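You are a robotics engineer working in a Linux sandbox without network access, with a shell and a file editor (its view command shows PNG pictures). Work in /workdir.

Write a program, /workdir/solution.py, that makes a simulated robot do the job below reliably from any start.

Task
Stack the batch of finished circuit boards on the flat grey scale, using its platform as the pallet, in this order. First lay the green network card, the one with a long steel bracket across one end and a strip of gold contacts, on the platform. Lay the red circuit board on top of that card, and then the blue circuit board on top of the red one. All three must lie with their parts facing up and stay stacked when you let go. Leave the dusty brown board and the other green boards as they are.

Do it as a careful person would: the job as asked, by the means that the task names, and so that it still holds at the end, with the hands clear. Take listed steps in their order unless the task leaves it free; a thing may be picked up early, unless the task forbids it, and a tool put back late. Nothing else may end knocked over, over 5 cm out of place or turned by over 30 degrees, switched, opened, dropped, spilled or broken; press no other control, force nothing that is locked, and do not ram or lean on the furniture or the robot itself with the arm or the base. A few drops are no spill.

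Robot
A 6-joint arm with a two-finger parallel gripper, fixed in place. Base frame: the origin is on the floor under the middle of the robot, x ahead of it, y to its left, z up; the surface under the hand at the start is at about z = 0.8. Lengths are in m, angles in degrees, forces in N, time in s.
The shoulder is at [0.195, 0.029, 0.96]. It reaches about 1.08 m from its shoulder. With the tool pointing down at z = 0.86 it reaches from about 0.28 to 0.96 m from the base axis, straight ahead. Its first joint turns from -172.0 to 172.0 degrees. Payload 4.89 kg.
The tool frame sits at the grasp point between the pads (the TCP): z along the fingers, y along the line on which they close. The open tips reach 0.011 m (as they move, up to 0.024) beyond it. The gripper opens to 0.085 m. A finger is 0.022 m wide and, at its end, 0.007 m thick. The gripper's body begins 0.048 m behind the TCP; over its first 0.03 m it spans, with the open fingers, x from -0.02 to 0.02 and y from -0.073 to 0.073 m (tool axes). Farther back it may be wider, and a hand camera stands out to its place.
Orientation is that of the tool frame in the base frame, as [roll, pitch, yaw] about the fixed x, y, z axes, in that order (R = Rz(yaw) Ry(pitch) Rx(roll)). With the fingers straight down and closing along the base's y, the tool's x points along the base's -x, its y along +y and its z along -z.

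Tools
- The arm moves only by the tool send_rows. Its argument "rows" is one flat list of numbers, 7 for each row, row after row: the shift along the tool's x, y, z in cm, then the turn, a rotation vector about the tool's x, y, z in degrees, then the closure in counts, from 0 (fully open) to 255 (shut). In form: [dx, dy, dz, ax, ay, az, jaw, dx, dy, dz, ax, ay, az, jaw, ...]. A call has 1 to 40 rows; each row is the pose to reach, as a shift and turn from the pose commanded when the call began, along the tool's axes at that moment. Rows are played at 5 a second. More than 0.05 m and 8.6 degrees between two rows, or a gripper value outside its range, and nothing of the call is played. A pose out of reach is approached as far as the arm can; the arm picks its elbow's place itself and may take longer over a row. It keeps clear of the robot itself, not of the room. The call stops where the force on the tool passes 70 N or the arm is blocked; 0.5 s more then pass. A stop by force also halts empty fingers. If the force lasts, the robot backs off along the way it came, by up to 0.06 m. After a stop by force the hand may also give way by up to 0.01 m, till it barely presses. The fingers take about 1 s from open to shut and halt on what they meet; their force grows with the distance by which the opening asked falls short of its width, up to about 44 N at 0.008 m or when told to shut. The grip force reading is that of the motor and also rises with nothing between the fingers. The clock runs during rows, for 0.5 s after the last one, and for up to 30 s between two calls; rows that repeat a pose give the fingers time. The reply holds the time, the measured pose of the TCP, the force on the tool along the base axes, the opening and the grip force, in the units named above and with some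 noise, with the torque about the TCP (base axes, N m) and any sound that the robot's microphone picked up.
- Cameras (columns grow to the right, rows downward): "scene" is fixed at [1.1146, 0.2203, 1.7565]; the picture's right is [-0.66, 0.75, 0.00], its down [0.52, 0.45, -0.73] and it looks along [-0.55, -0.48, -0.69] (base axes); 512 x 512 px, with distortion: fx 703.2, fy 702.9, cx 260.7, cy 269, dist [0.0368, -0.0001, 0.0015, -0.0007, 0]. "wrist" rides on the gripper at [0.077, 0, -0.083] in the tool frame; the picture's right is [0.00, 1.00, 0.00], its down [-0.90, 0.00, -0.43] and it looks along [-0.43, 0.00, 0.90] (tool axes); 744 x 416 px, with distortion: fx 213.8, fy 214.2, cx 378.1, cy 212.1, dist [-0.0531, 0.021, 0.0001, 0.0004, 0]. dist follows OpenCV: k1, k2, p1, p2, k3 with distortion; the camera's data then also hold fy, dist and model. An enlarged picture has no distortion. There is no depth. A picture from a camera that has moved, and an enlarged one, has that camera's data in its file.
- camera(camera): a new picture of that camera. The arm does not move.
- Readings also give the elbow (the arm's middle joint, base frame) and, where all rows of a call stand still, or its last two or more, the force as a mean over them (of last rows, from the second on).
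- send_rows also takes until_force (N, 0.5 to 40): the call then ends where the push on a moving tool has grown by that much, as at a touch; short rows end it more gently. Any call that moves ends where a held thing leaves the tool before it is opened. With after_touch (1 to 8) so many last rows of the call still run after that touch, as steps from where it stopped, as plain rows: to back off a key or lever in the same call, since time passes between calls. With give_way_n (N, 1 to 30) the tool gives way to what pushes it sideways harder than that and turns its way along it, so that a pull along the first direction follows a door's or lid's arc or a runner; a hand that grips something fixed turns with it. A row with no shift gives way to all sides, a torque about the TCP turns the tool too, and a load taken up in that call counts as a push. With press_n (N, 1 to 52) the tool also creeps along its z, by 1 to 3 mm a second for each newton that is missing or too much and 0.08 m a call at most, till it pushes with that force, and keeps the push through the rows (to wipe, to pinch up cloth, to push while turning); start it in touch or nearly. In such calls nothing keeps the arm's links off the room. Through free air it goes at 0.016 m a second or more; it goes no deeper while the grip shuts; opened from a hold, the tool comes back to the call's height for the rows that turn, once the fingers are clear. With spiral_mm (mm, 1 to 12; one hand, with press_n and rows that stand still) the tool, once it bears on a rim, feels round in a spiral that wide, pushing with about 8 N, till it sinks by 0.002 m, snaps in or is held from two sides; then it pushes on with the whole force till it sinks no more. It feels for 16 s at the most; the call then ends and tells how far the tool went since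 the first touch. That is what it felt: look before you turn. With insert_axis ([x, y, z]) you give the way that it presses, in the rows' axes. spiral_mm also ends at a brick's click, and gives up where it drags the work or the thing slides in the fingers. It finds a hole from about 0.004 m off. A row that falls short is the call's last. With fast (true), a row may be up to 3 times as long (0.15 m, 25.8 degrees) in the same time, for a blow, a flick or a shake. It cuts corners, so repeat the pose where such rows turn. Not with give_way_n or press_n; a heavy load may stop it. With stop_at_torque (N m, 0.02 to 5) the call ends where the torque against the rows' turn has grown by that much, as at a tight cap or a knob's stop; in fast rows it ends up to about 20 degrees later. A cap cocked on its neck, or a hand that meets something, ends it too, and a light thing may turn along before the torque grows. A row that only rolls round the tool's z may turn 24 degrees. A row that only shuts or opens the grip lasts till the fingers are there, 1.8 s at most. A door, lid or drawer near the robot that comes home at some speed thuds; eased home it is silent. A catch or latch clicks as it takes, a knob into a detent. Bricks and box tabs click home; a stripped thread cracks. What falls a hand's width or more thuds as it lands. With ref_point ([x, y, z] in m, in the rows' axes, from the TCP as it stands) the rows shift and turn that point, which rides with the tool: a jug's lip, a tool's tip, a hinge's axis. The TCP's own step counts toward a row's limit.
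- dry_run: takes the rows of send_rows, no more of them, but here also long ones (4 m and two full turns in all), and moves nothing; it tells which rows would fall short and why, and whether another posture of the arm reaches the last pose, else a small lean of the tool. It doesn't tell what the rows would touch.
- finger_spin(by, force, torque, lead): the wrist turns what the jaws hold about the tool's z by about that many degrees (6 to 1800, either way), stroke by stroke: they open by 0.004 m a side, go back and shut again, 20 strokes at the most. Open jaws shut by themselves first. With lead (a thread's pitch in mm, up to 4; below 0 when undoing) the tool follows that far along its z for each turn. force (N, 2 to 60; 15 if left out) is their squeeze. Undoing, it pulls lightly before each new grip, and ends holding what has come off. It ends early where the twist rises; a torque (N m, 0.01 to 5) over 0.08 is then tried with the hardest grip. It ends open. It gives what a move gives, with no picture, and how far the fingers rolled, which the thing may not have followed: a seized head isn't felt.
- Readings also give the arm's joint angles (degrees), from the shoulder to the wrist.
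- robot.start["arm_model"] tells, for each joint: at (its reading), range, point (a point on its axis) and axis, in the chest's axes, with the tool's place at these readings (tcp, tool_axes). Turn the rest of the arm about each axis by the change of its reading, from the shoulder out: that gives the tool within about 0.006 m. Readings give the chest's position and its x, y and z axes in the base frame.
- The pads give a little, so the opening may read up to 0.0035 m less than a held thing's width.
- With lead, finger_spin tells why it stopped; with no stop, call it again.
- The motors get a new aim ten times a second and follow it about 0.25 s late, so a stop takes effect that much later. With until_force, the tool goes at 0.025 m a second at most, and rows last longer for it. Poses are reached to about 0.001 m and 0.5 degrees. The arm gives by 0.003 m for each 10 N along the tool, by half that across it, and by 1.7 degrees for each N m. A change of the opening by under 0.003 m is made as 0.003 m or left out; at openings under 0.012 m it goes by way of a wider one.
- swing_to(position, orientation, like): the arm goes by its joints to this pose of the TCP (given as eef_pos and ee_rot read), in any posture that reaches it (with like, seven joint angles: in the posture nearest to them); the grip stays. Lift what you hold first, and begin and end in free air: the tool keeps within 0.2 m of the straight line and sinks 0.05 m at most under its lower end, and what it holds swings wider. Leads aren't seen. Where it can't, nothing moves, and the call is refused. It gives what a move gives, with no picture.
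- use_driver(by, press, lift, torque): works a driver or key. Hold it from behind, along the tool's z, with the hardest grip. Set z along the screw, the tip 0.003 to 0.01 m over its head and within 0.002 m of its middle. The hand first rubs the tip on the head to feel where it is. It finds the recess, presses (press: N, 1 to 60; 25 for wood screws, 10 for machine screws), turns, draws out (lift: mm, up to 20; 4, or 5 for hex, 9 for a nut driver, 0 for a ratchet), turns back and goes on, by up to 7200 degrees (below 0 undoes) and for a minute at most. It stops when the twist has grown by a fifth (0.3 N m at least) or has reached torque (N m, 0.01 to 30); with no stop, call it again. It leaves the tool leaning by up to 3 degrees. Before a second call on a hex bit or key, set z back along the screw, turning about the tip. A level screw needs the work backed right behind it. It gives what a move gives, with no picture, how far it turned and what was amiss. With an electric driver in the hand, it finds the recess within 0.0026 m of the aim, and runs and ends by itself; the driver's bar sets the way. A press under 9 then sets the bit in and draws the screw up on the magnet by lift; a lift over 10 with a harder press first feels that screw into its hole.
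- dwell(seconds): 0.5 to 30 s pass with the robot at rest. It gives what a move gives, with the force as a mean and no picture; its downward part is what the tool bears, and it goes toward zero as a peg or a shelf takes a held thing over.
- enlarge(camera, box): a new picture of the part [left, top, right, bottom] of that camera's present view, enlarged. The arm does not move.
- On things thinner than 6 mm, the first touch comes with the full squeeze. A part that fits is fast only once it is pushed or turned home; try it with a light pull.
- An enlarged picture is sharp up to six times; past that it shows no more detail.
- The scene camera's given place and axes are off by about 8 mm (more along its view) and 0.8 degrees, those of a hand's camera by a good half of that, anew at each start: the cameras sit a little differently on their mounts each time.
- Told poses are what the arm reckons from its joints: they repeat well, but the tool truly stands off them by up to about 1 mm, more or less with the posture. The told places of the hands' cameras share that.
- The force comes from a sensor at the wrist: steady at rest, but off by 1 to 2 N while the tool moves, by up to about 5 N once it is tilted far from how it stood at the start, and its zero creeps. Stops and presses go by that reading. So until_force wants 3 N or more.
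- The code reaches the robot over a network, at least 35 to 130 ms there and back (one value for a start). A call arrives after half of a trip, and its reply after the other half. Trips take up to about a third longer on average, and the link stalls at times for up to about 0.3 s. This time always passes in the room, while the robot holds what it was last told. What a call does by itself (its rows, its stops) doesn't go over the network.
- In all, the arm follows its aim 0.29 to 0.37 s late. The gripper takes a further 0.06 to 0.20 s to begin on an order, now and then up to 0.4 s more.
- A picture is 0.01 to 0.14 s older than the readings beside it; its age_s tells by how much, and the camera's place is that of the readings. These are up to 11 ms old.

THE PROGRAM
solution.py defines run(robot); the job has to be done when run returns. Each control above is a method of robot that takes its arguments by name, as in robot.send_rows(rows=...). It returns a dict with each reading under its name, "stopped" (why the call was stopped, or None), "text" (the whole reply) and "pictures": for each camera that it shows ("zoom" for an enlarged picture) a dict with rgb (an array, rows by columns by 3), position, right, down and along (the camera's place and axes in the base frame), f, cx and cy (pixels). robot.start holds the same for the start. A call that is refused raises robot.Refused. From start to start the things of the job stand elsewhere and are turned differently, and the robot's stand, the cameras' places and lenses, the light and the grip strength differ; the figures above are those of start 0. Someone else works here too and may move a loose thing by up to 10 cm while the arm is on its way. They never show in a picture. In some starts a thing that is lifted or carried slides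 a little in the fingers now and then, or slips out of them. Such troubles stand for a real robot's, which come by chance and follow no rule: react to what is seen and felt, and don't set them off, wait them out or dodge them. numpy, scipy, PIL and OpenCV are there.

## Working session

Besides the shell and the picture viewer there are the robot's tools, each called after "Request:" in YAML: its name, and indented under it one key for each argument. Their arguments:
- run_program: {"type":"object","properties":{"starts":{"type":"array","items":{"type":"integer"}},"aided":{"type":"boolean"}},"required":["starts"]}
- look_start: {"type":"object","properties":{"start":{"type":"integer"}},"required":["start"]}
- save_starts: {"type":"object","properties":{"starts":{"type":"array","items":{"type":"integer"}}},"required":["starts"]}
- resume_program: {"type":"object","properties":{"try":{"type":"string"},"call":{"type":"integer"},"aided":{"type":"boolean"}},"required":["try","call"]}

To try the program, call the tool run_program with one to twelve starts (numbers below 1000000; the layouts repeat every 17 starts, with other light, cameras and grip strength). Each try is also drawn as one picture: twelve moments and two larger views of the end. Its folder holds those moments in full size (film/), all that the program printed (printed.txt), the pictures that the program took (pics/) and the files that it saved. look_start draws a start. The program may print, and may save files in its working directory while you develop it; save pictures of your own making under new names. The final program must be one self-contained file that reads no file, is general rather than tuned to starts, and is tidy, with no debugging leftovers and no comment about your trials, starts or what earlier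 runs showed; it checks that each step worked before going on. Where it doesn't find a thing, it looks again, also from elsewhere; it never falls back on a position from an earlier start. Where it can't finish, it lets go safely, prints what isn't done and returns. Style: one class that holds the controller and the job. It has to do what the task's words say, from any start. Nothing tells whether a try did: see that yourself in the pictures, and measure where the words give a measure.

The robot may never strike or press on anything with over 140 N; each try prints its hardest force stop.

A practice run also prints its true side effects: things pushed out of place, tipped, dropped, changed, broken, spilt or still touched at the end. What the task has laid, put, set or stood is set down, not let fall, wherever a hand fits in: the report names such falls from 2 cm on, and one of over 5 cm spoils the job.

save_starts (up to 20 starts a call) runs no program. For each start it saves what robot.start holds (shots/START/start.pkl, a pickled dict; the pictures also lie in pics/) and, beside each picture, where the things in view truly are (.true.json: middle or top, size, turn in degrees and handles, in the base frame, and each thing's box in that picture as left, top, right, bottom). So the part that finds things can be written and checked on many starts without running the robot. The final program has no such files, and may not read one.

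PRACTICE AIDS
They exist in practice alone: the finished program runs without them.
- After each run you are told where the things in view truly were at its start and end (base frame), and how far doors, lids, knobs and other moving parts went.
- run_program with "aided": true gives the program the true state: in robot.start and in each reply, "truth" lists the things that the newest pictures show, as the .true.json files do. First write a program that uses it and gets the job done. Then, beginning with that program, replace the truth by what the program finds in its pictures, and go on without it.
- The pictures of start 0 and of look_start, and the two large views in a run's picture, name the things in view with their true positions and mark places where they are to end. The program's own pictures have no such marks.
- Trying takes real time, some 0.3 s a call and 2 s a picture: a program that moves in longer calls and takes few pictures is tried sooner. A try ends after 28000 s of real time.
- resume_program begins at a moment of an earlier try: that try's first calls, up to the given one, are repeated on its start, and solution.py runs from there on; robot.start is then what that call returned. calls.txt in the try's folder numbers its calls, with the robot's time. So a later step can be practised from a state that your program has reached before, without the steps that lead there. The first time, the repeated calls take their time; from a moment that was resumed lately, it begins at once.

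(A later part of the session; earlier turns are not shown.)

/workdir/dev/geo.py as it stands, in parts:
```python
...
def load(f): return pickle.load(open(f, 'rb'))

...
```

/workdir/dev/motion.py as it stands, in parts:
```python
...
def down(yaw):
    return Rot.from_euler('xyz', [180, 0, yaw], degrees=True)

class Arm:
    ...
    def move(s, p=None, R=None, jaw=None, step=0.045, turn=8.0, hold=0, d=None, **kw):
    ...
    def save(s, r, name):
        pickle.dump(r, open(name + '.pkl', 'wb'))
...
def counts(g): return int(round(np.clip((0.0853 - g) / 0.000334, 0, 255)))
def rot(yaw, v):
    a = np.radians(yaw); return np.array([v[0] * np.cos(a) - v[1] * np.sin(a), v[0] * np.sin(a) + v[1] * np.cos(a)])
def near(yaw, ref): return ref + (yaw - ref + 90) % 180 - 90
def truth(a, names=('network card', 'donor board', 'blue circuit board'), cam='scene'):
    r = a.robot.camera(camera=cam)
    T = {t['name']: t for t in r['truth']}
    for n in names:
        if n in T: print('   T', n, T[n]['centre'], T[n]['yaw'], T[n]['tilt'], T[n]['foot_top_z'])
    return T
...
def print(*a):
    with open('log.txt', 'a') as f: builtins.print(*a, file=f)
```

```bash
cd /workdir; cat runs/008_start0/log.txt | cut -c1-170;  python3 -c "
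from PIL import Image
import pickle,glob
W=Image.new('RGB',(1488,417*2+100))
for i,n in enumerate(['dono_held','blue_held','stack','stack2']):
    W.paste(Image.fromarray(list(pickle.load(open(f'runs/008_start0/{n}.pkl','rb'))['pictures'].values())[0]['rgb']),((i%2)*744,(i//2)*417))
W.save('pics/a.png')
"
```

```text
card 121 10.0 [0.8106, -0.3915, 0.8212] [179.9, 0.1, 133.1] F [-0.08, 0.08, 0.86] M [-0.09, 0.03, 0.0] gap 0.0584 44.0  
   T network card [0.505, -0.232, 0.827] -137.0 0 [0.818, 0.836]
   T donor board [0.177, -0.592, 0.805] 74.0 0 [0.8, 0.81]
   T blue circuit board [0.447, -0.721, 0.805] 131.0 0 [0.8, 0.81]
   T donor board [0.177, -0.592, 0.805] 74.0 0 [0.8, 0.81]
touch 207 28.5 [0.1948, -0.6085, 0.8274] [-179.8, 0.2, 74.0] F [-0.1, 0.0, 0.8] M [-0.03, -0.01, 0.01] gap 0.0164 0.0 stopped in row 6: the force on the tool changed  
close 255 32.2 [0.1949, -0.6087, 0.8281] [-179.9, 0.2, 74.0] F [-0.66, 0.35, 0.62] M [-0.02, -0.09, -0.02] gap 0.0056 41.6  
lift 255 34.9 [0.1951, -0.6084, 0.8578] [-179.9, 0.2, 74.0] F [-0.19, 0.44, -0.07] M [-0.05, -0.01, -0.02] gap 0.0056 41.6  
   T donor board [0.178, -0.592, 0.835] 75.0 0 [0.83, 0.84]
   T donor board [0.178, -0.592, 0.835] 75.0 0 [0.83, 0.84]
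   T donor board [0.508, -0.251, 0.852] 133.0 0 [0.846, 0.857]
put 255 42.4 [0.5322, -0.2455, 0.8596] [-179.8, 0.2, 131.9] F [-0.1, 0.1, 0.5] M [-0.02, -0.03, 0.0] gap 0.0056 41.9 stopped in row 8: the force on the tool changed  
   T network card [0.505, -0.232, 0.827] -137.0 0 [0.818, 0.836]
   T donor board [0.509, -0.252, 0.837] 133.0 3 [0.829, 0.845]
   T blue circuit board [0.447, -0.721, 0.805] 131.0 0 [0.8, 0.81]
open 207 44.2 [0.5322, -0.2455, 0.8596] [-179.8, 0.2, 131.9] F [-0.21, -0.02, 0.59] M [-0.02, -0.06, 0.0] gap 0.0159 0.0  
   T network card [0.505, -0.232, 0.827] -137.0 0 [0.818, 0.836]
   T donor board [0.509, -0.251, 0.837] 133.0 2 [0.83, 0.844]
   T blue circuit board [0.447, -0.721, 0.805] 131.0 0 [0.8, 0.81]
   T blue circuit board [0.447, -0.721, 0.805] 131.0 0 [0.8, 0.81]
touch 207 55.2 [0.4646, -0.732, 0.8277] [179.9, -0.1, 130.8] F [0.3, 0.2, 1.5] M [-0.07, 0.02, 0.0] gap 0.0159 0.1 stopped in row 7: the force on the tool changed  
close 255 58.9 [0.4648, -0.7316, 0.8279] [179.9, 0.4, 130.8] F [0.28, 0.29, 0.69] M [-0.05, 0.05, -0.01] gap 0.0044 39.7  
lift 255 61.6 [0.465, -0.7314, 0.8583] [179.9, 0.3, 130.8] F [0.07, 0.21, -0.04] M [-0.03, 0.02, -0.02] gap 0.0044 39.8  
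   T blue circuit board [0.447, -0.721, 0.836] 132.0 0 [0.831, 0.841]
   T blue circuit board [0.447, -0.721, 0.836] 132.0 0 [0.831, 0.841]
   T blue circuit board [0.503, -0.244, 0.852] 133.0 0 [0.847, 0.858]
put 255 68.1 [0.5204, -0.2545, 0.8693] [179.8, 0.0, 131.7] F [0.2, -0.3, 1.3] M [0.01, -0.01, 0.01] gap 0.0044 40.0 stopped in row 4: the force on the tool changed  
   T network card [0.505, -0.232, 0.827] -137.0 0 [0.818, 0.836]
   T donor board [0.509, -0.251, 0.837] 133.0 2 [0.83, 0.845]
   T blue circuit board [0.503, -0.244, 0.847] 133.0 2 [0.84, 0.855]
open 207 69.9 [0.5204, -0.2545, 0.8693] [179.8, 0.0, 131.7] F [-0.21, -0.13, 0.91] M [-0.01, -0.04, 0.0] gap 0.0159 0.1  
   T network card [0.505, -0.232, 0.827] -137.0 0 [0.818, 0.836]
   T donor board [0.509, -0.252, 0.837] 133.0 2 [0.83, 0.844]
   T blue circuit board [0.503, -0.244, 0.847] 133.0 2 [0.84, 0.854]
   T network card [0.505, -0.232, 0.827] -137.0 0 [0.818, 0.836]
   T donor board [0.509, -0.252, 0.837] 133.0 2 [0.83, 0.844]
   T blue circuit board [0.503, -0.244, 0.847] 133.0 2 [0.84, 0.854]
```

View /workdir/pics/a.png

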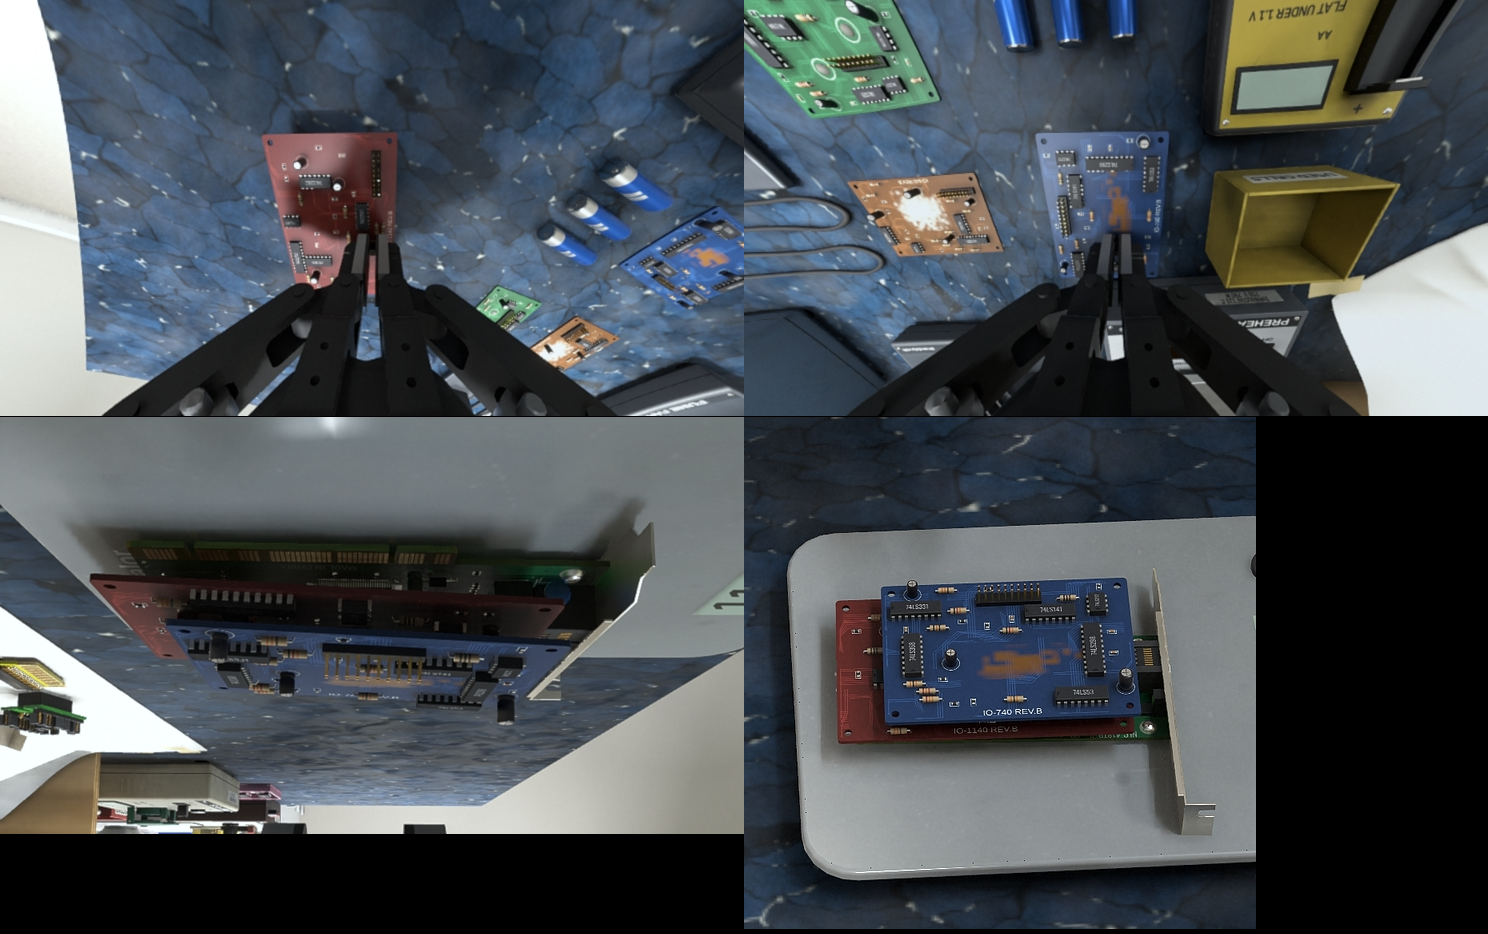

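```bash
cd /workdir && cat dev/motion.py > solution.py; cat >> solution.py <<'EOF'

def get(a, name):
    for cam in ('wrist', 'scene'):
        T = truth(a, [], cam)
        if name in T: return T[name]

def inhand(a, name, tag):
    t = get(a, name); yaw = a.last['ee_rot'][2]
    d = np.array(t['centre']) - a.p
    print('  ', tag, a.last['time_s'], 'z', a.p[2], 'off', np.round(rot(-yaw, d[:2]) * 1000), round(d[2] * 1000), 'dyaw', round((t['yaw'] - yaw) % 360), 'tilt', t['tilt'], 'gap', a.last['finger_gap'], a.last['gripper_force'], (a.last['stopped'] or '')[:70], [l for l in a.last['text'].split('\n') if 'sound' in l or 'hear' in l])
    return t

def pick(a, name, at, turn, pre, clear):
    for k in range(3):
        t = get(a, name)
        yaw = near(t['yaw'] + turn, 135); xy = np.array(t['centre'][:2]) + rot(t['yaw'] + turn, at)
        a.move([a.p[0], a.p[1], max(a.p[2], 0.88)])
        a.move([*xy, 0.88], down(yaw), jaw=counts(pre))
        a.move([*xy, t['foot_top_z'][1] + 0.03], down(yaw), hold=3)
        t2 = get(a, name)
        if np.linalg.norm(np.array(t2['centre']) - t['centre']) > 0.002: print('moved early', name, t['centre'], t2['centre']); continue
        a.move([*xy, 0.80], down(yaw), step=0.003, until_force=3)
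        t2 = get(a, name)
        if np.linalg.norm(np.array(t2['centre']) - t['centre']) > 0.002: print('moved late', name, t['centre'], t2['centre']); continue
        break
    a.move(d=[0, 0, clear], hold=2)
    a.move(jaw=255 if pre < 0.03 else counts(0.045), hold=4); inhand(a, name, 'close')
    a.move(d=[0, 0, 0.02], step=0.005); inhand(a, name, 'lift')

def put(a, name, to, toyaw, pre):
    a.move([a.p[0], a.p[1], 0.885]); t = inhand(a, name, 'up')
    if a.last['gripper_force'] < 10 or t['centre'][2] < 0.855: return False
    yaw = a.last['ee_rot'][2]
    off = rot(-yaw, np.array(t['centre'][:2]) - a.p[:2]); dy = t['yaw'] - yaw
    y = near(toyaw - dy, 135)
    p = to - rot(y, off)
    a.move([*p, 0.885], down(y)); t = inhand(a, name, 'over')
    if a.last['gripper_force'] < 10 or t['centre'][2] < 0.855: return False
    a.move([*p, 0.82], down(y), step=0.003, until_force=3); inhand(a, name, 'put')
    a.move(jaw=counts(pre), hold=3)
    a.move(d=[0, 0, 0.04], step=0.01)
    t = get(a, name); print('   end', t['centre'], t['yaw'], t['tilt'], t['foot_top_z'])
    return True

def run(robot):
    a = Arm(robot); a.verbose = False
    T = {t['name']: t for t in robot.start['truth']}
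    pan = np.array(T['parts scale pan']['top'][:2])
    for k in range(3):
        print('card'); pick(a, 'network card', [-0.002, -0.0112], 90, 0.071, 0.0035)
        if put(a, 'network card', pan, -135, 0.072): break
    t = get(a, 'network card'); cy = t['yaw'] + 90
    to = np.array(t['centre'][:2]) + rot(cy, [0.009, -0.010])
    for k in range(3):
        print('red'); pick(a, 'donor board', [-0.0118, -0.0215], 0, 0.015, 0.0005)
        if put(a, 'donor board', to, cy, 0.016): break
    for k in range(3):
        print('blue'); pick(a, 'blue circuit board', [-0.0195, -0.0062], 0, 0.014, 0.0005)
        if put(a, 'blue circuit board', to, cy, 0.016): break
    truth(a, cam='wrist')
EOF
```

```text
(no output)
```

Request:
run_program:
  starts: [1,2,4,5,6,7]
  aided: true

```text
start 1: the program ran to its end; ended at 69 s after 65 calls; force stops 0; side effects: none; picture: runs/009_start1/film.png
truly, at the start (base frame, m): network card middle [0.785, -0.42, 0.811], turned -137.0 degrees; parts scale pan top [0.458, -0.274, 0.818], turned -135.0 degrees; donor board middle [0.173, -0.436, 0.805], turned 49.0 degrees; blue circuit board middle [0.407, -0.75, 0.805], turned 141.0 degrees; parts scale middle [0.446, -0.262, 0.809], turned -135.0 degrees; edge connector adapter middle [0.708, -0.281, 0.804], turned -140.0 degrees; 20-pin memory chip marked 006 middle [0.675, -0.32, 0.805], turned -147.0 degrees; jumper board middle [0.767, -0.248, 0.811], turned -118.0 degrees; 20-pin memory chip marked 005 middle [0.682, -0.329, 0.805], turned -157.0 degrees; 16-pin memory chip middle [0.689, -0.341, 0.805], turned -143.0 degrees; clear relay middle [0.735, -0.322, 0.812], turned -128.0 degrees; parts scale tare button middle [0.346, -0.24,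 0.819], slid to -0.0 (shut 0.0, open 0.002); tin signal modulator middle [0.626, -0.403, 0.813], turned -143.0 degrees; slot cover middle [0.685, -0.371, 0.805], turned -104.0 degrees; nylon plug middle [0.716, -0.369, 0.808], turned -111.0 degrees; printer port bracket middle [0.817, -0.282, 0.813], turned -127.0 degrees
truly, at the end (base frame, m): network card middle [0.457, -0.276, 0.827], turned -135.0 degrees; parts scale pan top [0.458, -0.274, 0.818], turned -135.0 degrees; donor board middle [0.457, -0.29, 0.838], turned 134.0 degrees; blue circuit board middle [0.457, -0.289, 0.847], turned 135.0 degrees; parts scale middle [0.446, -0.262, 0.809], turned -135.0 degrees; parts scale tare button middle [0.346, -0.24, 0.819], slid to -0.0 (shut 0.0, open 0.002); tin signal modulator middle [0.626, -0.403, 0.813], turned -143.0 degrees; red wire middle [0.611, -0.423, 0.803]; orange wire middle [0.617, -0.428, 0.805]; blue wire middle [0.608, -0.439, 0.804]; 20-pin memory chip marked 006 middle [0.675, -0.32, 0.805], turned -147.0 degrees; black wire middle [0.622, -0.44, 0.807]; black wire middle [0.614, -0.45, 0.808]; 20-pin memory chip marked 005 middle [0.682, -0.329, 0.805], turned -157.0 degrees; 16-pin memory chip middle [0.689, -0.341, 0.805], turned -143.0 degrees; slot cover middle [0.685, -0.371, 0.805], turned -104.0 degrees
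truly, parts that move: parts scale tare button slides from 0 (shut) to 2 (open) mm: -0 at the start, -0 to -0 on the way, -0 at the end; cell contact slider slides from 0 (shut) to 7 (open) mm: 0 at the start, 0 to 0 on the way, 0 at the end; cell tester load key slides from 0 (shut) to 2 (open) mm: -0 at the start, -0 to -0 on the way, -0 at the end; board preheater power switch slides from 0 (shut) to 12 (open) mm: 0 at the start, 0 to 0 on the way, 0 at the end; sprung cell contact slides from 0 (shut) to 4 (open) mm: -0 at the start, -0 to -0 on the way, -0 at the end

start 2: the program ran to its end; ended at 78 s after 65 calls; force stops 0; side effects: none; picture: runs/009_start2/film.png
truly, at the start (base frame, m): network card middle [0.82, -0.385, 0.811], turned -137.0 degrees; parts scale pan top [0.494, -0.239, 0.818], turned -135.0 degrees; donor board middle [0.126, -0.508, 0.805], turned 63.0 degrees; blue circuit board middle [0.428, -0.745, 0.805], turned 158.0 degrees; solder reel middle [0.184, -0.799, 0.812], turned -127.0 degrees; brass tip cleaner middle [0.136, -0.85, 0.81], turned -135.0 degrees; board with two cracked joints middle [0.279, -0.753, 0.805], turned -131.0 degrees; aa battery middle [0.338, -0.667, 0.807], turned -45.0 degrees; aa battery middle [0.358, -0.647, 0.807], turned -45.0 degrees; aa battery middle [0.377, -0.627, 0.807], turned -45.0 degrees; soldering iron middle [0.192, -0.904, 0.842], turned -135.0 degrees; iron stand middle [0.198, -0.898, 0.825], turned -135.0 degrees; cell tester load key middle [0.431, -0.585, 0.828], slid to -0.0 (shut 0.0, open 0.002); brown circuit board middle [0.354, -0.827, 0.805], turned -135.0 degrees; cell contact slider middle [0.453, -0.537, 0.839], slid to 0.0 (shut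 0.0, open 0.007); cell tester middle [0.456, -0.576, 0.821], turned -135.0 degrees
truly, at the end (base frame, m): network card middle [0.495, -0.239, 0.827], turned -135.0 degrees; parts scale pan top [0.494, -0.239, 0.818], turned -135.0 degrees; donor board middle [0.495, -0.255, 0.837], turned 135.0 degrees; blue circuit board middle [0.495, -0.254, 0.847], turned 135.0 degrees; parts scale middle [0.481, -0.226, 0.809], turned -135.0 degrees; parts scale tare button middle [0.381, -0.204, 0.819], slid to -0.0 (shut 0.0, open 0.002); tin signal modulator middle [0.661, -0.368, 0.813], turned -143.0 degrees; red wire middle [0.647, -0.388, 0.803]; orange wire middle [0.652, -0.392, 0.805]; blue wire middle [0.643, -0.404, 0.804]; 20-pin memory chip marked 006 middle [0.71, -0.285, 0.805], turned -147.0 degrees; black wire middle [0.657, -0.404, 0.807]; black wire middle [0.65, -0.414, 0.808]; 20-pin memory chip marked 005 middle [0.717, -0.293, 0.805], turned -157.0 degrees; 16-pin memory chip middle [0.724, -0.305, 0.805], turned -143.0 degrees; slot cover middle [0.72, -0.335, 0.805], turned -104.0 degrees
truly, parts that move: cell tester load key slides from 0 (shut) to 2 (open) mm: -0 at the start, -0 to -0 on the way, -0 at the end; cell contact slider slides from 0 (shut) to 7 (open) mm: 0 at the start, 0 to 0 on the way, 0 at the end; parts scale tare button slides from 0 (shut) to 2 (open) mm: -0 at the start, -0 to -0 on the way, -0 at the end; board preheater power switch slides from 0 (shut) to 12 (open) mm: 0 at the start, 0 to 0 on the way, 0 at the end; fume fan power switch slides from 0 (shut) to 12 (open) mm: 0 at the start, 0 to 0 on the way, 0 at the end; sprung cell contact slides from 0 (shut) to 4 (open) mm: -0 at the start, -0 to -0 on the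 way, -0 at the end

start 4: the program ran to its end; ended at 108 s after 93 calls; force stops 0; side effects: none; picture: runs/009_start4/film.png
truly, at the start (base frame, m): network card middle [0.749, -0.385, 0.811], turned -137.0 degrees; parts scale pan top [0.423, -0.239, 0.818], turned -135.0 degrees; donor board middle [0.12, -0.514, 0.805], turned 77.0 degrees; blue circuit board middle [0.359, -0.725, 0.805], turned -25.0 degrees; cell contact slider middle [0.383, -0.537, 0.839], slid to 0.0 (shut 0.0, open 0.007); cell tester load key middle [0.36, -0.585, 0.828], slid to -0.0 (shut 0.0, open 0.002); cell tester middle [0.385, -0.576, 0.821], turned -135.0 degrees; aa battery middle [0.307, -0.627, 0.807], turned -45.0 degrees; aa battery middle [0.287, -0.647, 0.807], turned -45.0 degrees; aa battery middle [0.267, -0.667, 0.807], turned -45.0 degrees; used cell box middle [0.472, -0.653, 0.821], turned -135.0 degrees; board with two cracked joints middle [0.209, -0.753, 0.805], turned -131.0 degrees; board preheater power switch middle [0.543, -0.724, 0.851], slid to 0.0 (shut 0.0, open 0.012); brown circuit board middle [0.283, -0.827, 0.805], turned -135.0 degrees; black wire middle [0.579, -0.414, 0.808]; blue wire middle [0.573, -0.404, 0.804]
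truly, at the end (base frame, m): network card middle [0.423, -0.238, 0.827], turned -136.0 degrees; parts scale pan top [0.423, -0.239, 0.818], turned -135.0 degrees; donor board middle [0.424, -0.253, 0.837], turned 137.0 degrees; blue circuit board middle [0.425, -0.253, 0.847], turned -45.0 degrees; parts scale middle [0.41, -0.226, 0.809], turned -135.0 degrees; parts scale tare button middle [0.31, -0.204, 0.819], slid to -0.0 (shut 0.0, open 0.002); tin signal modulator middle [0.591, -0.368, 0.813], turned -143.0 degrees; red wire middle [0.576, -0.388, 0.803]; orange wire middle [0.582, -0.392, 0.805]; blue wire middle [0.573, -0.404, 0.804]; 20-pin memory chip marked 006 middle [0.64, -0.285, 0.805], turned -147.0 degrees; black wire middle [0.586, -0.404, 0.807]; black wire middle [0.579, -0.414, 0.808]; 20-pin memory chip marked 005 middle [0.646, -0.293, 0.805], turned -157.0 degrees; 16-pin memory chip middle [0.654, -0.305, 0.805], turned -143.0 degrees; slot cover middle [0.65, -0.336, 0.805], turned -104.0 degrees
truly, parts that move: cell contact slider slides from 0 (shut) to 7 (open) mm: 0 at the start, 0 to 0 on the way, 0 at the end; cell tester load key slides from 0 (shut) to 2 (open) mm: -0 at the start, -0 to -0 on the way, -0 at the end; board preheater power switch slides from 0 (shut) to 12 (open) mm: 0 at the start, 0 to 0 on the way, 0 at the end; parts scale tare button slides from 0 (shut) to 2 (open) mm: -0 at the start, -0 to -0 on the way, -0 at the end; fume fan power switch slides from 0 (shut) to 12 (open) mm: 0 at the start, 0 to 0 on the way, 0 at the end; sprung cell contact slides from 0 (shut) to 4 (open) mm: -0 at the start, -0 to -0 on the way, -0 at the end

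start 5: the program ran to its end; ended at 120 s after 120 calls; force stops 0; side effects: none; picture: runs/009_start5/film.png
truly, at the start (base frame, m): network card middle [0.82, -0.385, 0.811], turned -137.0 degrees; parts scale pan top [0.494, -0.239, 0.818], turned -135.0 degrees; donor board middle [0.285, -0.366, 0.805], turned -81.0 degrees; blue circuit board middle [0.435, -0.739, 0.805], turned -135.0 degrees; aa battery middle [0.338, -0.667, 0.807], turned -45.0 degrees; solder reel middle [0.184, -0.799, 0.812], turned -127.0 degrees; aa battery middle [0.358, -0.647, 0.807], turned -45.0 degrees; aa battery middle [0.377, -0.627, 0.807], turned -45.0 degrees; board with two cracked joints middle [0.279, -0.753, 0.805], turned -131.0 degrees; brass tip cleaner middle [0.136, -0.85, 0.81], turned -135.0 degrees; cell tester load key middle [0.431, -0.585, 0.828], slid to -0.0 (shut 0.0, open 0.002); cell contact slider middle [0.453, -0.537, 0.839], slid to 0.0 (shut 0.0, open 0.007); cell tester middle [0.456, -0.576, 0.821], turned -135.0 degrees
truly, at the end (base frame, m): network card middle [0.572, -0.267, 0.825], turned -137.0 degrees; parts scale pan top [0.494, -0.239, 0.818], turned -135.0 degrees; donor board middle [0.571, -0.282, 0.835], turned -48.0 degrees; blue circuit board middle [0.572, -0.28, 0.845], turned -45.0 degrees; parts scale middle [0.481, -0.226, 0.809], turned -135.0 degrees; tin signal modulator middle [0.661, -0.368, 0.813], turned -143.0 degrees; red wire middle [0.647, -0.388, 0.803]; 20-pin memory chip marked 006 middle [0.71, -0.285, 0.805], turned -147.0 degrees; orange wire middle [0.652, -0.392, 0.805]; blue wire middle [0.643, -0.404, 0.804]; 20-pin memory chip marked 005 middle [0.717, -0.293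, 0.805], turned -157.0 degrees; black wire middle [0.657, -0.404, 0.807]; black wire middle [0.65, -0.414, 0.808]; parts scale tare button middle [0.381, -0.204, 0.819], slid to -0.0 (shut 0.0, open 0.002); 16-pin memory chip middle [0.724, -0.305, 0.805], turned -143.0 degrees; slot cover middle [0.72, -0.335, 0.805], turned -104.0 degrees
truly, parts that move: cell tester load key slides from 0 (shut) to 2 (open) mm: -0 at the start, -0 to -0 on the way, -0 at the end; cell contact slider slides from 0 (shut) to 7 (open) mm: 0 at the start, 0 to 0 on the way, 0 at the end; parts scale tare button slides from 0 (shut) to 2 (open) mm: -0 at the start, -0 to -0 on the way, -0 at the end; sprung cell contact slides from 0 (shut) to 4 (open) mm: -0 at the start, -0 to -0 on the way, -0 at the end; board preheater power switch slides from 0 (shut) to 12 (open) mm: 0 at the start, 0 to 0 on the way, 0 at the end; fume fan power switch slides from 0 (shut) to 12 (open) mm: 0 at the start, 0 to 0 on the way, 0 at the end

start 6: the program ran to its end; ended at 71 s after 65 calls; force stops 0; side effects: none; picture: runs/009_start6/film.png
truly, at the start (base frame, m): network card middle [0.785, -0.42, 0.811], turned -137.0 degrees; parts scale pan top [0.458, -0.274, 0.818], turned -135.0 degrees; donor board middle [0.286, -0.541, 0.805], turned -71.0 degrees; blue circuit board middle [0.39, -0.778, 0.805], turned -34.0 degrees; aa battery middle [0.322, -0.682, 0.807], turned -45.0 degrees; aa battery middle [0.342, -0.662, 0.807], turned -45.0 degrees; aa battery middle [0.303, -0.702, 0.807], turned -45.0 degrees; cell contact slider middle [0.418, -0.572, 0.839], slid to 0.0 (shut 0.0, open 0.007); cell tester load key middle [0.395, -0.62, 0.828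], slid to -0.0 (shut 0.0, open 0.002); cell tester middle [0.421, -0.612, 0.821], turned -135.0 degrees; board with two cracked joints middle [0.244, -0.788, 0.805], turned -131.0 degrees; parts scale tare button middle [0.346, -0.24, 0.819], slid to -0.0 (shut 0.0, open 0.002); solder reel middle [0.149, -0.834, 0.812], turned -127.0 degrees; parts scale middle [0.446, -0.262, 0.809], turned -135.0 degrees; brass tip cleaner middle [0.101, -0.885, 0.81], turned -135.0 degrees
truly, at the end (base frame, m): network card middle [0.458, -0.274, 0.827], turned -135.0 degrees; parts scale pan top [0.458, -0.274, 0.818], turned -135.0 degrees; donor board middle [0.458, -0.288, 0.838], turned -45.0 degrees; blue circuit board middle [0.456, -0.288, 0.847], turned -44.0 degrees; parts scale middle [0.446, -0.262, 0.809], turned -135.0 degrees; parts scale tare button middle [0.346, -0.24, 0.819], slid to -0.0 (shut 0.0, open 0.002); tin signal modulator middle [0.626, -0.403, 0.813], turned -143.0 degrees; red wire middle [0.611, -0.423, 0.803]; orange wire middle [0.617, -0.428, 0.805]; blue wire middle [0.608, -0.439, 0.804]; 20-pin memory chip marked 006 middle [0.675, -0.32, 0.805], turned -147.0 degrees; black wire middle [0.622, -0.44, 0.807]; black wire middle [0.614, -0.45, 0.808]; 20-pin memory chip marked 005 middle [0.682, -0.329, 0.805], turned -157.0 degrees; 16-pin memory chip middle [0.689, -0.341, 0.805], turned -143.0 degrees; slot cover middle [0.685, -0.371, 0.805], turned -104.0 degrees
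truly, parts that move: cell contact slider slides from 0 (shut) to 7 (open) mm: 0 at the start, 0 to 0 on the way, 0 at the end; cell tester load key slides from 0 (shut) to 2 (open) mm: -0 at the start, -0 to -0 on the way, -0 at the end; parts scale tare button slides from 0 (shut) to 2 (open) mm: -0 at the start, -0 to -0 on the way, -0 at the end; board preheater power switch slides from 0 (shut) to 12 (open) mm: 0 at the start, 0 to 0 on the way, 0 at the end; sprung cell contact slides from 0 (shut) to 4 (open) mm: -0 at the start, -0 to -0 on the way, -0 at the end

start 7: the program ran to its end; ended at 96 s after 86 calls; force stops 0; side effects: none; picture: runs/009_start7/film.png
truly, at the start (base frame, m): network card middle [0.82, -0.385, 0.811], turned -137.0 degrees; parts scale pan top [0.494, -0.239, 0.818], turned -135.0 degrees; donor board middle [0.359, -0.431, 0.805], turned -32.0 degrees; blue circuit board middle [0.435, -0.739, 0.805], turned -135.0 degrees; parts scale middle [0.481, -0.226, 0.809], turned -135.0 degrees; 20-pin memory chip marked 006 middle [0.71, -0.285, 0.805], turned -147.0 degrees; edge connector adapter middle [0.743, -0.246, 0.804], turned -140.0 degrees; 20-pin memory chip marked 005 middle [0.717, -0.293, 0.805], turned -157.0 degrees; 16-pin memory chip middle [0.724, -0.305, 0.805], turned -143.0 degrees; clear relay middle [0.771, -0.287, 0.812], turned -128.0 degrees; tin signal modulator middle [0.661, -0.368, 0.813], turned -143.0 degrees; jumper board middle [0.802, -0.212, 0.811], turned -118.0 degrees; slot cover middle [0.72, -0.335, 0.805], turned -104.0 degrees; nylon plug middle [0.752, -0.334, 0.808], turned -111.0 degrees; red wire middle [0.647, -0.388, 0.803]; small zip bag middle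 [0.72, -0.364, 0.803], turned -134.0 degrees
truly, at the end (base frame, m): network card middle [0.495, -0.238, 0.827], turned -135.0 degrees; parts scale pan top [0.494, -0.239, 0.818], turned -135.0 degrees; donor board middle [0.499, -0.25, 0.837], turned -48.0 degrees; blue circuit board middle [0.496, -0.249, 0.848], turned -44.0 degrees; parts scale middle [0.481, -0.226, 0.809], turned -135.0 degrees; parts scale tare button middle [0.381, -0.204, 0.819], slid to -0.0 (shut 0.0, open 0.002); tin signal modulator middle [0.661, -0.368, 0.813], turned -143.0 degrees; red wire middle [0.647, -0.388, 0.803]; orange wire middle [0.652, -0.392, 0.805]; blue wire middle [0.643, -0.404, 0.804]; 20-pin memory chip marked 006 middle [0.71, -0.285, 0.805], turned -147.0 degrees; black wire middle [0.657, -0.404, 0.807]; black wire middle [0.65, -0.414, 0.808]; 20-pin memory chip marked 005 middle [0.717, -0.293, 0.805], turned -157.0 degrees; 16-pin memory chip middle [0.724, -0.305, 0.805], turned -143.0 degrees; slot cover middle [0.72, -0.335, 0.805], turned -104.0 degrees
truly, parts that move: parts scale tare button slides from 0 (shut) to 2 (open) mm: -0 at the start, -0 to -0 on the way, -0 at the end; cell contact slider slides from 0 (shut) to 7 (open) mm: 0 at the start, 0 to 0 on the way, 0 at the end; cell tester load key slides from 0 (shut) to 2 (open) mm: -0 at the start, -0 to -0 on the way, -0 at the end; board preheater power switch slides from 0 (shut) to 12 (open) mm: 0 at the start, 0 to 0 on the way, 0 at the end; fume fan power switch slides from 0 (shut) to 12 (open) mm: 0 at the start, 0 to 0 on the way, 0 at the end
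```

```bash
cd /workdir; for s in 1 2 4 5 6 7; do echo "== $s"; cat runs/009_start$s/log.txt | sed -e 's/stopped in row [0-9]*: the force.*/F/' -e 's/ \[\]$//' | grep -v "close\|^   T" | cut -c1-150; done
```

```text
== 1
card
   lift 13.3 z 0.8407 off [ -1. -12.] -10 dyaw 90 tilt 0 gap 0.0584 28.4 
   up 14.2 z 0.8848 off [ -1. -13.] -10 dyaw 90 tilt 0 gap 0.0584 28.8 
   over 16.7 z 0.8855 off [ -1. -12.] -10 dyaw 90 tilt 0 gap 0.0584 29.0 
   put 21.0 z 0.8374 off [ -2. -11.] -10 dyaw 90 tilt 0 gap 0.0584 28.7 F
   end [0.457, -0.275, 0.827] -135.0 0 [0.818, 0.836]
red
   lift 36.7 z 0.8476 off [12. 21.] -24 dyaw 0 tilt 0 gap 0.0056 26.9 
   up 37.8 z 0.885 off [12. 21.] -23 dyaw 0 tilt 0 gap 0.0056 26.8 
   over 40.9 z 0.886 off [11. 21.] -23 dyaw 0 tilt 0 gap 0.0056 26.8 
   put 43.8 z 0.8596 off [12. 21.] -22 dyaw 359 tilt 3 gap 0.0056 26.5 F
   end [0.457, -0.289, 0.838] 134.0 2 [0.831, 0.844]
blue
   lift 59.4 z 0.8472 off [20.  7.] -22 dyaw 360 tilt 0 gap 0.0045 25.1 
   up 60.3 z 0.8851 off [20.  6.] -22 dyaw 360 tilt 0 gap 0.0045 25.3 
   over 63.2 z 0.8853 off [20.  6.] -22 dyaw 0 tilt 0 gap 0.0045 25.1 
   put 65.4 z 0.8687 off [20.  7.] -21 dyaw 0 tilt 3 gap 0.0045 25.9 F
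   end [0.457, -0.289, 0.847] 135.0 2 [0.84, 0.854]
== 2
card
   lift 15.6 z 0.8407 off [ -2. -12.] -10 dyaw 90 tilt 0 gap 0.0585 29.7 
   up 16.6 z 0.8849 off [ -2. -11.] -10 dyaw 90 tilt 0 gap 0.0585 30.1 
   over 19.2 z 0.8848 off [ -2. -12.] -11 dyaw 90 tilt 0 gap 0.0585 30.2 
   put 23.6 z 0.8376 off [ -2. -12.] -11 dyaw 90 tilt 0 gap 0.0585 29.6 F
   end [0.495, -0.239, 0.827] -135.0 0 [0.818, 0.836]
red
   lift 40.2 z 0.8471 off [12. 21.] -23 dyaw 360 tilt 0 gap 0.0057 27.7 
   up 41.2 z 0.8848 off [13. 21.] -23 dyaw 360 tilt 0 gap 0.0057 27.7 
   over 45.1 z 0.8827 off [12. 22.] -23 dyaw 0 tilt 1 gap 0.0057 27.9 
   put 47.8 z 0.8594 off [12. 22.] -21 dyaw 360 tilt 3 gap 0.0057 27.6 F
   end [0.495, -0.255, 0.837] 135.0 2 [0.831, 0.844]
blue
   lift 65.6 z 0.846 off [20.  6.] -20 dyaw 360 tilt 0 gap 0.0046 25.9 
   up 66.6 z 0.8853 off [21.  6.] -20 dyaw 360 tilt 0 gap 0.0046 26.5 
   over 70.5 z 0.8848 off [20.  6.] -21 dyaw 360 tilt 0 gap 0.0046 25.7 
   put 72.9 z 0.867 off [20.  6.] -20 dyaw 360 tilt 2 gap 0.0046 26.5 F
   end [0.495, -0.254, 0.847] 135.0 2 [0.84, 0.854]
== 4
card
   lift 14.8 z 0.8409 off [ -2. -11.] -11 dyaw 90 tilt 0 gap 0.0583 38.7 
   up 15.8 z 0.8858 off [  1. -13.] -71 dyaw 90 tilt 4 gap 0.052 1.5 
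card
   lift 29.3 z 0.8412 off [ -3. -12.] -6 dyaw 90 tilt 4 gap 0.0583 38.3 
   up 30.4 z 0.8844 off [ -3. -11.] -6 dyaw 90 tilt 4 gap 0.0583 38.7 
   over 32.8 z 0.8841 off [ -3. -12.] -12 dyaw 90 tilt 9 gap 0.058 38.9 
   put 36.7 z 0.8459 off [ -3. -11.] -12 dyaw 90 tilt 4 gap 0.0583 38.7 F
   end [0.424, -0.238, 0.827] -135.0 0 [0.818, 0.836]
red
   lift 58.2 z 0.8464 off [11. 22.] -23 dyaw 1 tilt 0 gap 0.0056 18.8 
   up 59.3 z 0.8847 off [11. 22.] -23 dyaw 1 tilt 0 gap 0.0056 18.8 
   over 62.3 z 0.8843 off [11. 22.] -24 dyaw 2 tilt 4 gap 0.0056 19.5 
   put 65.1 z 0.8606 off [11. 22.] -23 dyaw 3 tilt 3 gap 0.0056 19.3 F
   end [0.424, -0.253, 0.837] 137.0 2 [0.831, 0.844]
blue
   lift 84.2 z 0.8475 off [-19.  -6.] -42 dyaw 180 tilt 0 gap 0.0 31.4 stopped in row 5: the held thing left the tool; the commanded pose is 
   up 85.2 z 0.8847 off [-19.  -6.] -80 dyaw 180 tilt 0 gap 0.0 30.8 
blue
   lift 97.3 z 0.8471 off [-20.  -7.] -22 dyaw 180 tilt 0 gap 0.0043 34.4 
   up 98.4 z 0.8848 off [-20.  -6.] -22 dyaw 180 tilt 0 gap 0.0043 35.0 
   over 101.5 z 0.8852 off [-20.  -7.] -22 dyaw 180 tilt 0 gap 0.0043 34.8 
   put 103.7 z 0.8703 off [-20.  -6.] -23 dyaw 180 tilt 2 gap 0.0043 34.9 F
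   end [0.425, -0.253, 0.847] -45.0 2 [0.84, 0.854]
== 5
card
   lift 15.4 z 0.841 off [ -2. -12.] -11 dyaw 90 tilt 0 gap 0.0583 36.1 
   up 16.4 z 0.885 off [ -1. -12.] -11 dyaw 90 tilt 0 gap 0.0583 35.4 
   over 18.7 z 0.8857 off [-73. -46.] -61 dyaw 87 tilt 2 gap 0.0443 0.0 stopped in row 8: the held thing left the tool; the commanded pose is 
card
   lift 30.6 z 0.8624 off [ -1. -16.] -37 dyaw 92 tilt 2 gap 0.0443 0.0 
   up 31.6 z 0.8842 off [ -1. -15.] -59 dyaw 92 tilt 2 gap 0.0443 0.0 
card
   lift 44.1 z 0.8509 off [-3. -7.] -26 dyaw 89 tilt 2 gap 0.0443 0.0 stopped in row 4: the held thing left the tool; the commanded pose is 
   up 45.1 z 0.8852 off [-2. -7.] -60 dyaw 89 tilt 2 gap 0.0443 0.0 
red
   lift 57.5 z 0.8475 off [-11. -21.] -24 dyaw 181 tilt 0 gap 0.0058 33.3 
   up 58.5 z 0.8849 off [-11. -22.] -23 dyaw 181 tilt 0 gap 0.0058 33.6 
   over 60.8 z 0.8857 off [-11. -21.] -24 dyaw 181 tilt 0 gap 0.0058 33.2 
   put 63.6 z 0.8608 off [-11. -22.] -24 dyaw 180 tilt 4 gap 0.0058 33.4 F
   end [0.571, -0.282, 0.835] -48.0 4 [0.826, 0.844]
blue
   lift 80.2 z 0.8461 off [-19.  -6.] -21 dyaw 180 tilt 0 gap 0.0043 32.4 
   up 81.2 z 0.8853 off [-19.  -6.] -21 dyaw 180 tilt 0 gap 0.0043 31.2 
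   over 82.9 z 0.886 off [-128.    9.] -67 dyaw 155 tilt 17 gap 0.0 27.6 stopped in row 5: the held thing left the tool; the commanded pose is 
blue
   lift 95.0 z 0.8686 off [-20.  -6.] -30 dyaw 180 tilt 17 gap 0.0043 31.9 
   up 96.0 z 0.8855 off [-20.  -6.] -29 dyaw 180 tilt 17 gap 0.0043 32.2 
   over 97.8 z 0.8859 off [-142.   35.] -49 dyaw 153 tilt 13 gap 0.0 28.8 stopped in row 6: the held thing left the tool; the commanded pose is 
blue
   lift 110.3 z 0.8857 off [-20.  -6.] -28 dyaw 180 tilt 13 gap 0.0043 32.0 
   up 111.3 z 0.8855 off [-20.  -6.] -28 dyaw 180 tilt 13 gap 0.0043 32.5 
   over 113.9 z 0.8865 off [-19.  -7.] -28 dyaw 182 tilt 12 gap 0.0043 31.7 
   put 116.2 z 0.8703 off [-20.  -7.] -25 dyaw 182 tilt 4 gap 0.0043 32.3 F
   end [0.572, -0.28, 0.845] -45.0 4 [0.837, 0.854]
== 6
card
   lift 15.0 z 0.8414 off [ -2. -12.] -10 dyaw 90 tilt 0 gap 0.058 40.4 
   up 16.0 z 0.8846 off [ -3. -12.] -11 dyaw 90 tilt 0 gap 0.058 40.2 
   over 18.6 z 0.8859 off [ -2. -13.] -11 dyaw 90 tilt 0 gap 0.058 39.7 
   put 22.9 z 0.838 off [ -2. -12.] -11 dyaw 90 tilt 0 gap 0.058 40.6 F
   end [0.458, -0.274, 0.827] -135.0 0 [0.818, 0.836]
red
   lift 39.0 z 0.8459 off [-11. -22.] -23 dyaw 181 tilt 0 gap 0.0056 38.0 
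   up 40.0 z 0.8856 off [-11. -22.] -24 dyaw 181 tilt 0 gap 0.0056 37.5 
   over 42.1 z 0.8839 off [-12. -21.] -24 dyaw 181 tilt 0 gap 0.0056 37.7 
   put 44.7 z 0.8619 off [-11. -22.] -24 dyaw 181 tilt 2 gap 0.0056 37.3 F
   end [0.458, -0.288, 0.838] -45.0 2 [0.831, 0.844]
blue
   lift 61.3 z 0.8464 off [-20.  -6.] -21 dyaw 179 tilt 0 gap 0.0044 35.9 
   up 62.3 z 0.8851 off [-20.  -7.] -21 dyaw 179 tilt 0 gap 0.0044 35.5 
   over 65.4 z 0.8839 off [-21.  -6.] -21 dyaw 180 tilt 0 gap 0.0044 36.0 
   put 67.6 z 0.8691 off [-20.  -7.] -21 dyaw 180 tilt 1 gap 0.0044 35.9 F
   end [0.456, -0.288, 0.847] -44.0 2 [0.84, 0.854]
== 7
card
   lift 14.8 z 0.841 off [ -2. -11.] -10 dyaw 90 tilt 0 gap 0.0579 28.2 
   up 16.0 z 0.8844 off [ -2. -11.] -10 dyaw 90 tilt 0 gap 0.0579 29.2 
   over 18.6 z 0.8862 off [ -2. -11.] -10 dyaw 90 tilt 1 gap 0.0585 28.7 
   put 23.3 z 0.8375 off [ -2. -11.] -11 dyaw 90 tilt 0 gap 0.0579 28.9 F
   end [0.495, -0.238, 0.827] -135.0 0 [0.818, 0.836]
red
moved early donor board [0.359, -0.431, 0.805] [0.343, -0.485, 0.805]
   lift 45.0 z 0.8463 off [-11. -21.] -23 dyaw 181 tilt 0 gap 0.0057 26.7 
   up 46.2 z 0.8842 off [-11. -21.] -23 dyaw 181 tilt 0 gap 0.0057 27.1 
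   over 48.5 z 0.8855 off [-25. 110.] -80 dyaw 181 tilt 0 gap 0.0 22.8 stopped in row 7: the held thing left the tool; the commanded pose is 
red
   lift 60.9 z 0.8473 off [-12. -20.] -23 dyaw 181 tilt 0 gap 0.0057 27.0 
   up 62.1 z 0.8852 off [-12. -20.] -23 dyaw 181 tilt 0 gap 0.0057 26.5 
   over 64.1 z 0.8851 off [-13. -21.] -23 dyaw 181 tilt 1 gap 0.0057 26.6 
   put 67.0 z 0.8612 off [-12. -21.] -23 dyaw 181 tilt 2 gap 0.0057 27.1 F
   end [0.498, -0.25, 0.837] -48.0 8 [0.826, 0.849]
blue
   lift 85.3 z 0.8465 off [-18.  -5.] -21 dyaw 180 tilt 0 gap 0.0045 24.7 
   up 86.5 z 0.8843 off [-18.  -5.] -20 dyaw 180 tilt 0 gap 0.0045 25.2 
   over 89.8 z 0.8844 off [-17.  -6.] -22 dyaw 181 tilt 3 gap 0.0045 25.9 
   put 92.2 z 0.8693 off [-18.  -6.] -22 dyaw 181 tilt 2 gap 0.0045 25.2 F
   end [0.496, -0.249, 0.848] -44.0 8 [0.836, 0.86]
```

```bash
cd /workdir; grep -n "close" runs/009_start5/log.txt | head -3 | cut -c1-160; ls runs/009_start5/pics | grep png | head -24 | tr '\n' ' '; python3 -c "
from PIL import Image
import glob,json
fs=sorted(glob.glob('runs/009_start5/pics/*wrist.png'))
W=Image.new('RGB',(1488,417*2))
for i,n in enumerate([fs[7],fs[9],fs[10],fs[11]]):
    W.paste(Image.open(n),((i%2)*744,(i//2)*417)); print(n,json.load(open(n[:-3]+'json'))['position'])
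W.save('pics/a.png')
"
```

```text
2:   close 13.6 z 0.8216 off [ -2. -12.] -11 dyaw 90 tilt 0 gap 0.0583 36.0  []
7:   close 28.8 z 0.8425 off [ -1. -15.] -18 dyaw 92 tilt 2 gap 0.0443 0.6 stopped in row 2: the held thing left the tool; the commanded pose is  []
11:   close 42.9 z 0.8422 off [-2. -7.] -17 dyaw 89 tilt 2 gap 0.0446 1.2  []
000_scene.png 000_wrist.png 001_wrist.png 006_wrist.png 008_wrist.png 012_wrist.png 014_wrist.png 016_wrist.png 019_wrist.png 020_wrist.png 024_wrist.png 027_wrist.png 030_wrist.png 032_wrist.png 035_wrist.png 036_wrist.png 040_wrist.png 043_wrist.png 046_wrist.png 048_wrist.png 051_wrist.png 052_wrist.png 053_wrist.png 058_wrist.png runs/009_start5/pics/019_wrist.png [0.4316, -0.193, 0.969]
runs/009_start5/pics/024_wrist.png [0.5094, -0.2146, 0.9501]
runs/009_start5/pics/027_wrist.png [0.5101, -0.2145, 0.9168]
runs/009_start5/pics/030_wrist.png [0.5102, -0.2152, 0.9254]
```

View /workdir/pics/a.png

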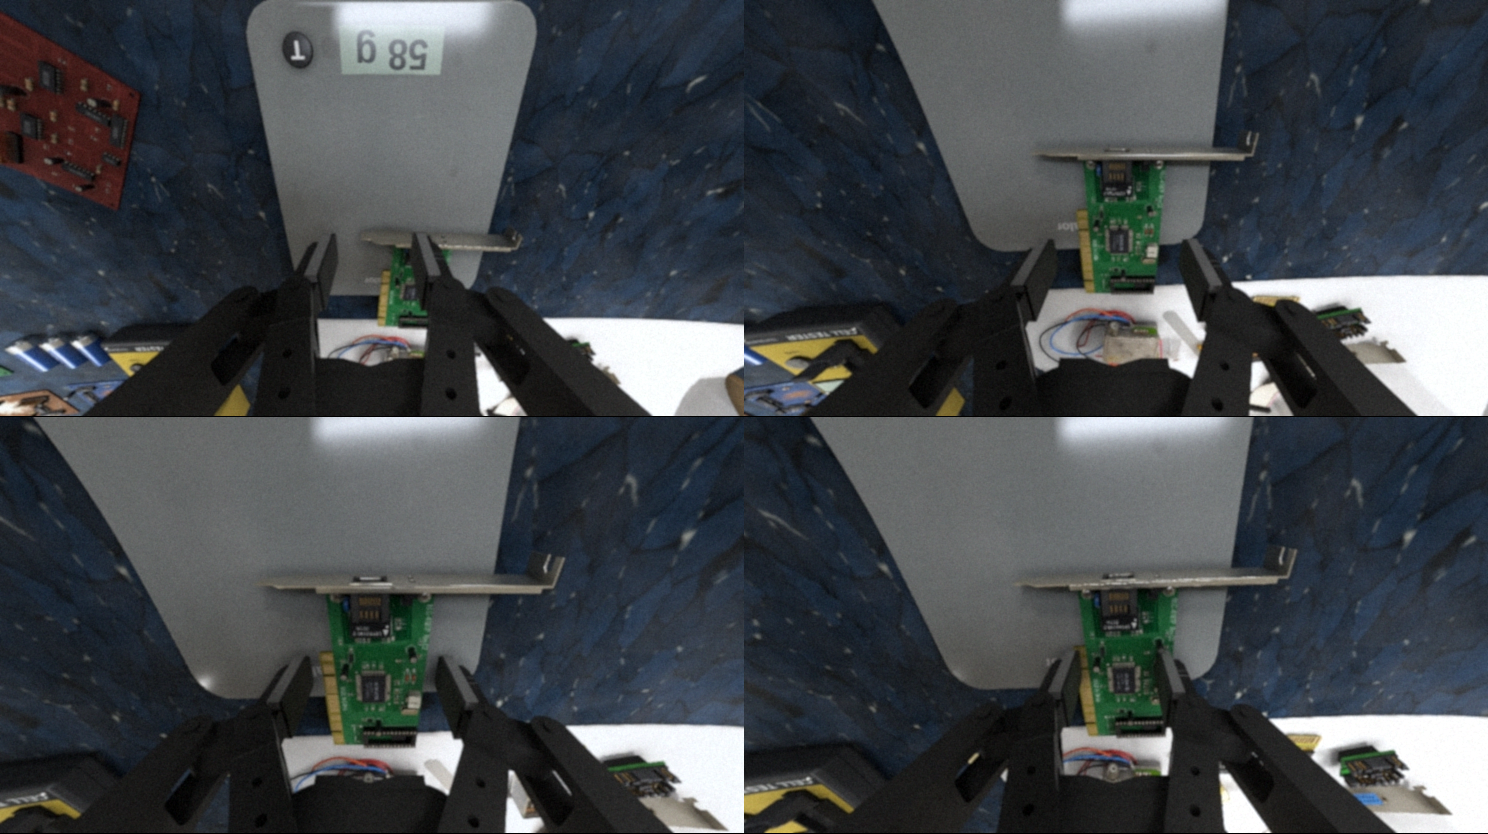

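```bash
cd /workdir && cat dev/motion.py > solution.py; cat >> solution.py <<'EOF'

def probe(a, name, turn, pts, top):
    t = truth(a, [])[name]
    a.move([a.p[0], a.p[1], 0.9]); a.move([*t['centre'][:2], 0.9], down(near(t['yaw'] + turn, 135)), jaw=255)
    a.move([*t['centre'][:2], top + 0.012], hold=3)
    for tag, x, y in pts:
        t = truth(a, [], 'wrist').get(name, t); yaw = near(t['yaw'] + turn, 135)
        xy = np.array(t['centre'][:2]) + rot(t['yaw'] + turn, [x / 1000, y / 1000])
        a.move([*xy, top], down(yaw)); a.move([*xy, top], down(yaw))
        a.move([*xy, 0.81], down(yaw), step=0.003, until_force=3); a.move(hold=2)
        print(name[:4], tag, round((a.p[2] - 0.8) * 1000, 1), a.last['mean force'][2])
        a.move([*xy, top])

def run(robot):
    a = Arm(robot); a.verbose = False
    probe(a, 'network card', 90, [('sheet', 10, 30), ('cap1', -12, 12), ('cap2', -7, -29), ('cap3', 30, -14), ('rj45', -36, -14), ('trafo', -25, -14), ('chip', 10, -13), ('white', 10, 12), ('xtal', 32, 8), ('rom', 58, -2), ('gold', 25, -38), ('bracket', -55, 35), ('led', -38, 8)], 0.852)
    probe(a, 'donor board', 0, [('table', 0, 50), ('pcb', -48, -22), ('A', -14, -25), ('B', 22, -3), ('C', 48, 18), ('D', -42, 17), ('hdr', 40, -27), ('chip', -38, -8), ('res', -33, -34)], 0.842)
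    probe(a, 'blue circuit board', 0, [('pcb', 5, -10), ('E', -18, -6), ('F', -38, 33), ('G', 50, -21), ('hdr', 0, 28), ('chip', 32, 0), ('smd', -18, -28)], 0.842)
EOF
```

```text
(no output)
```

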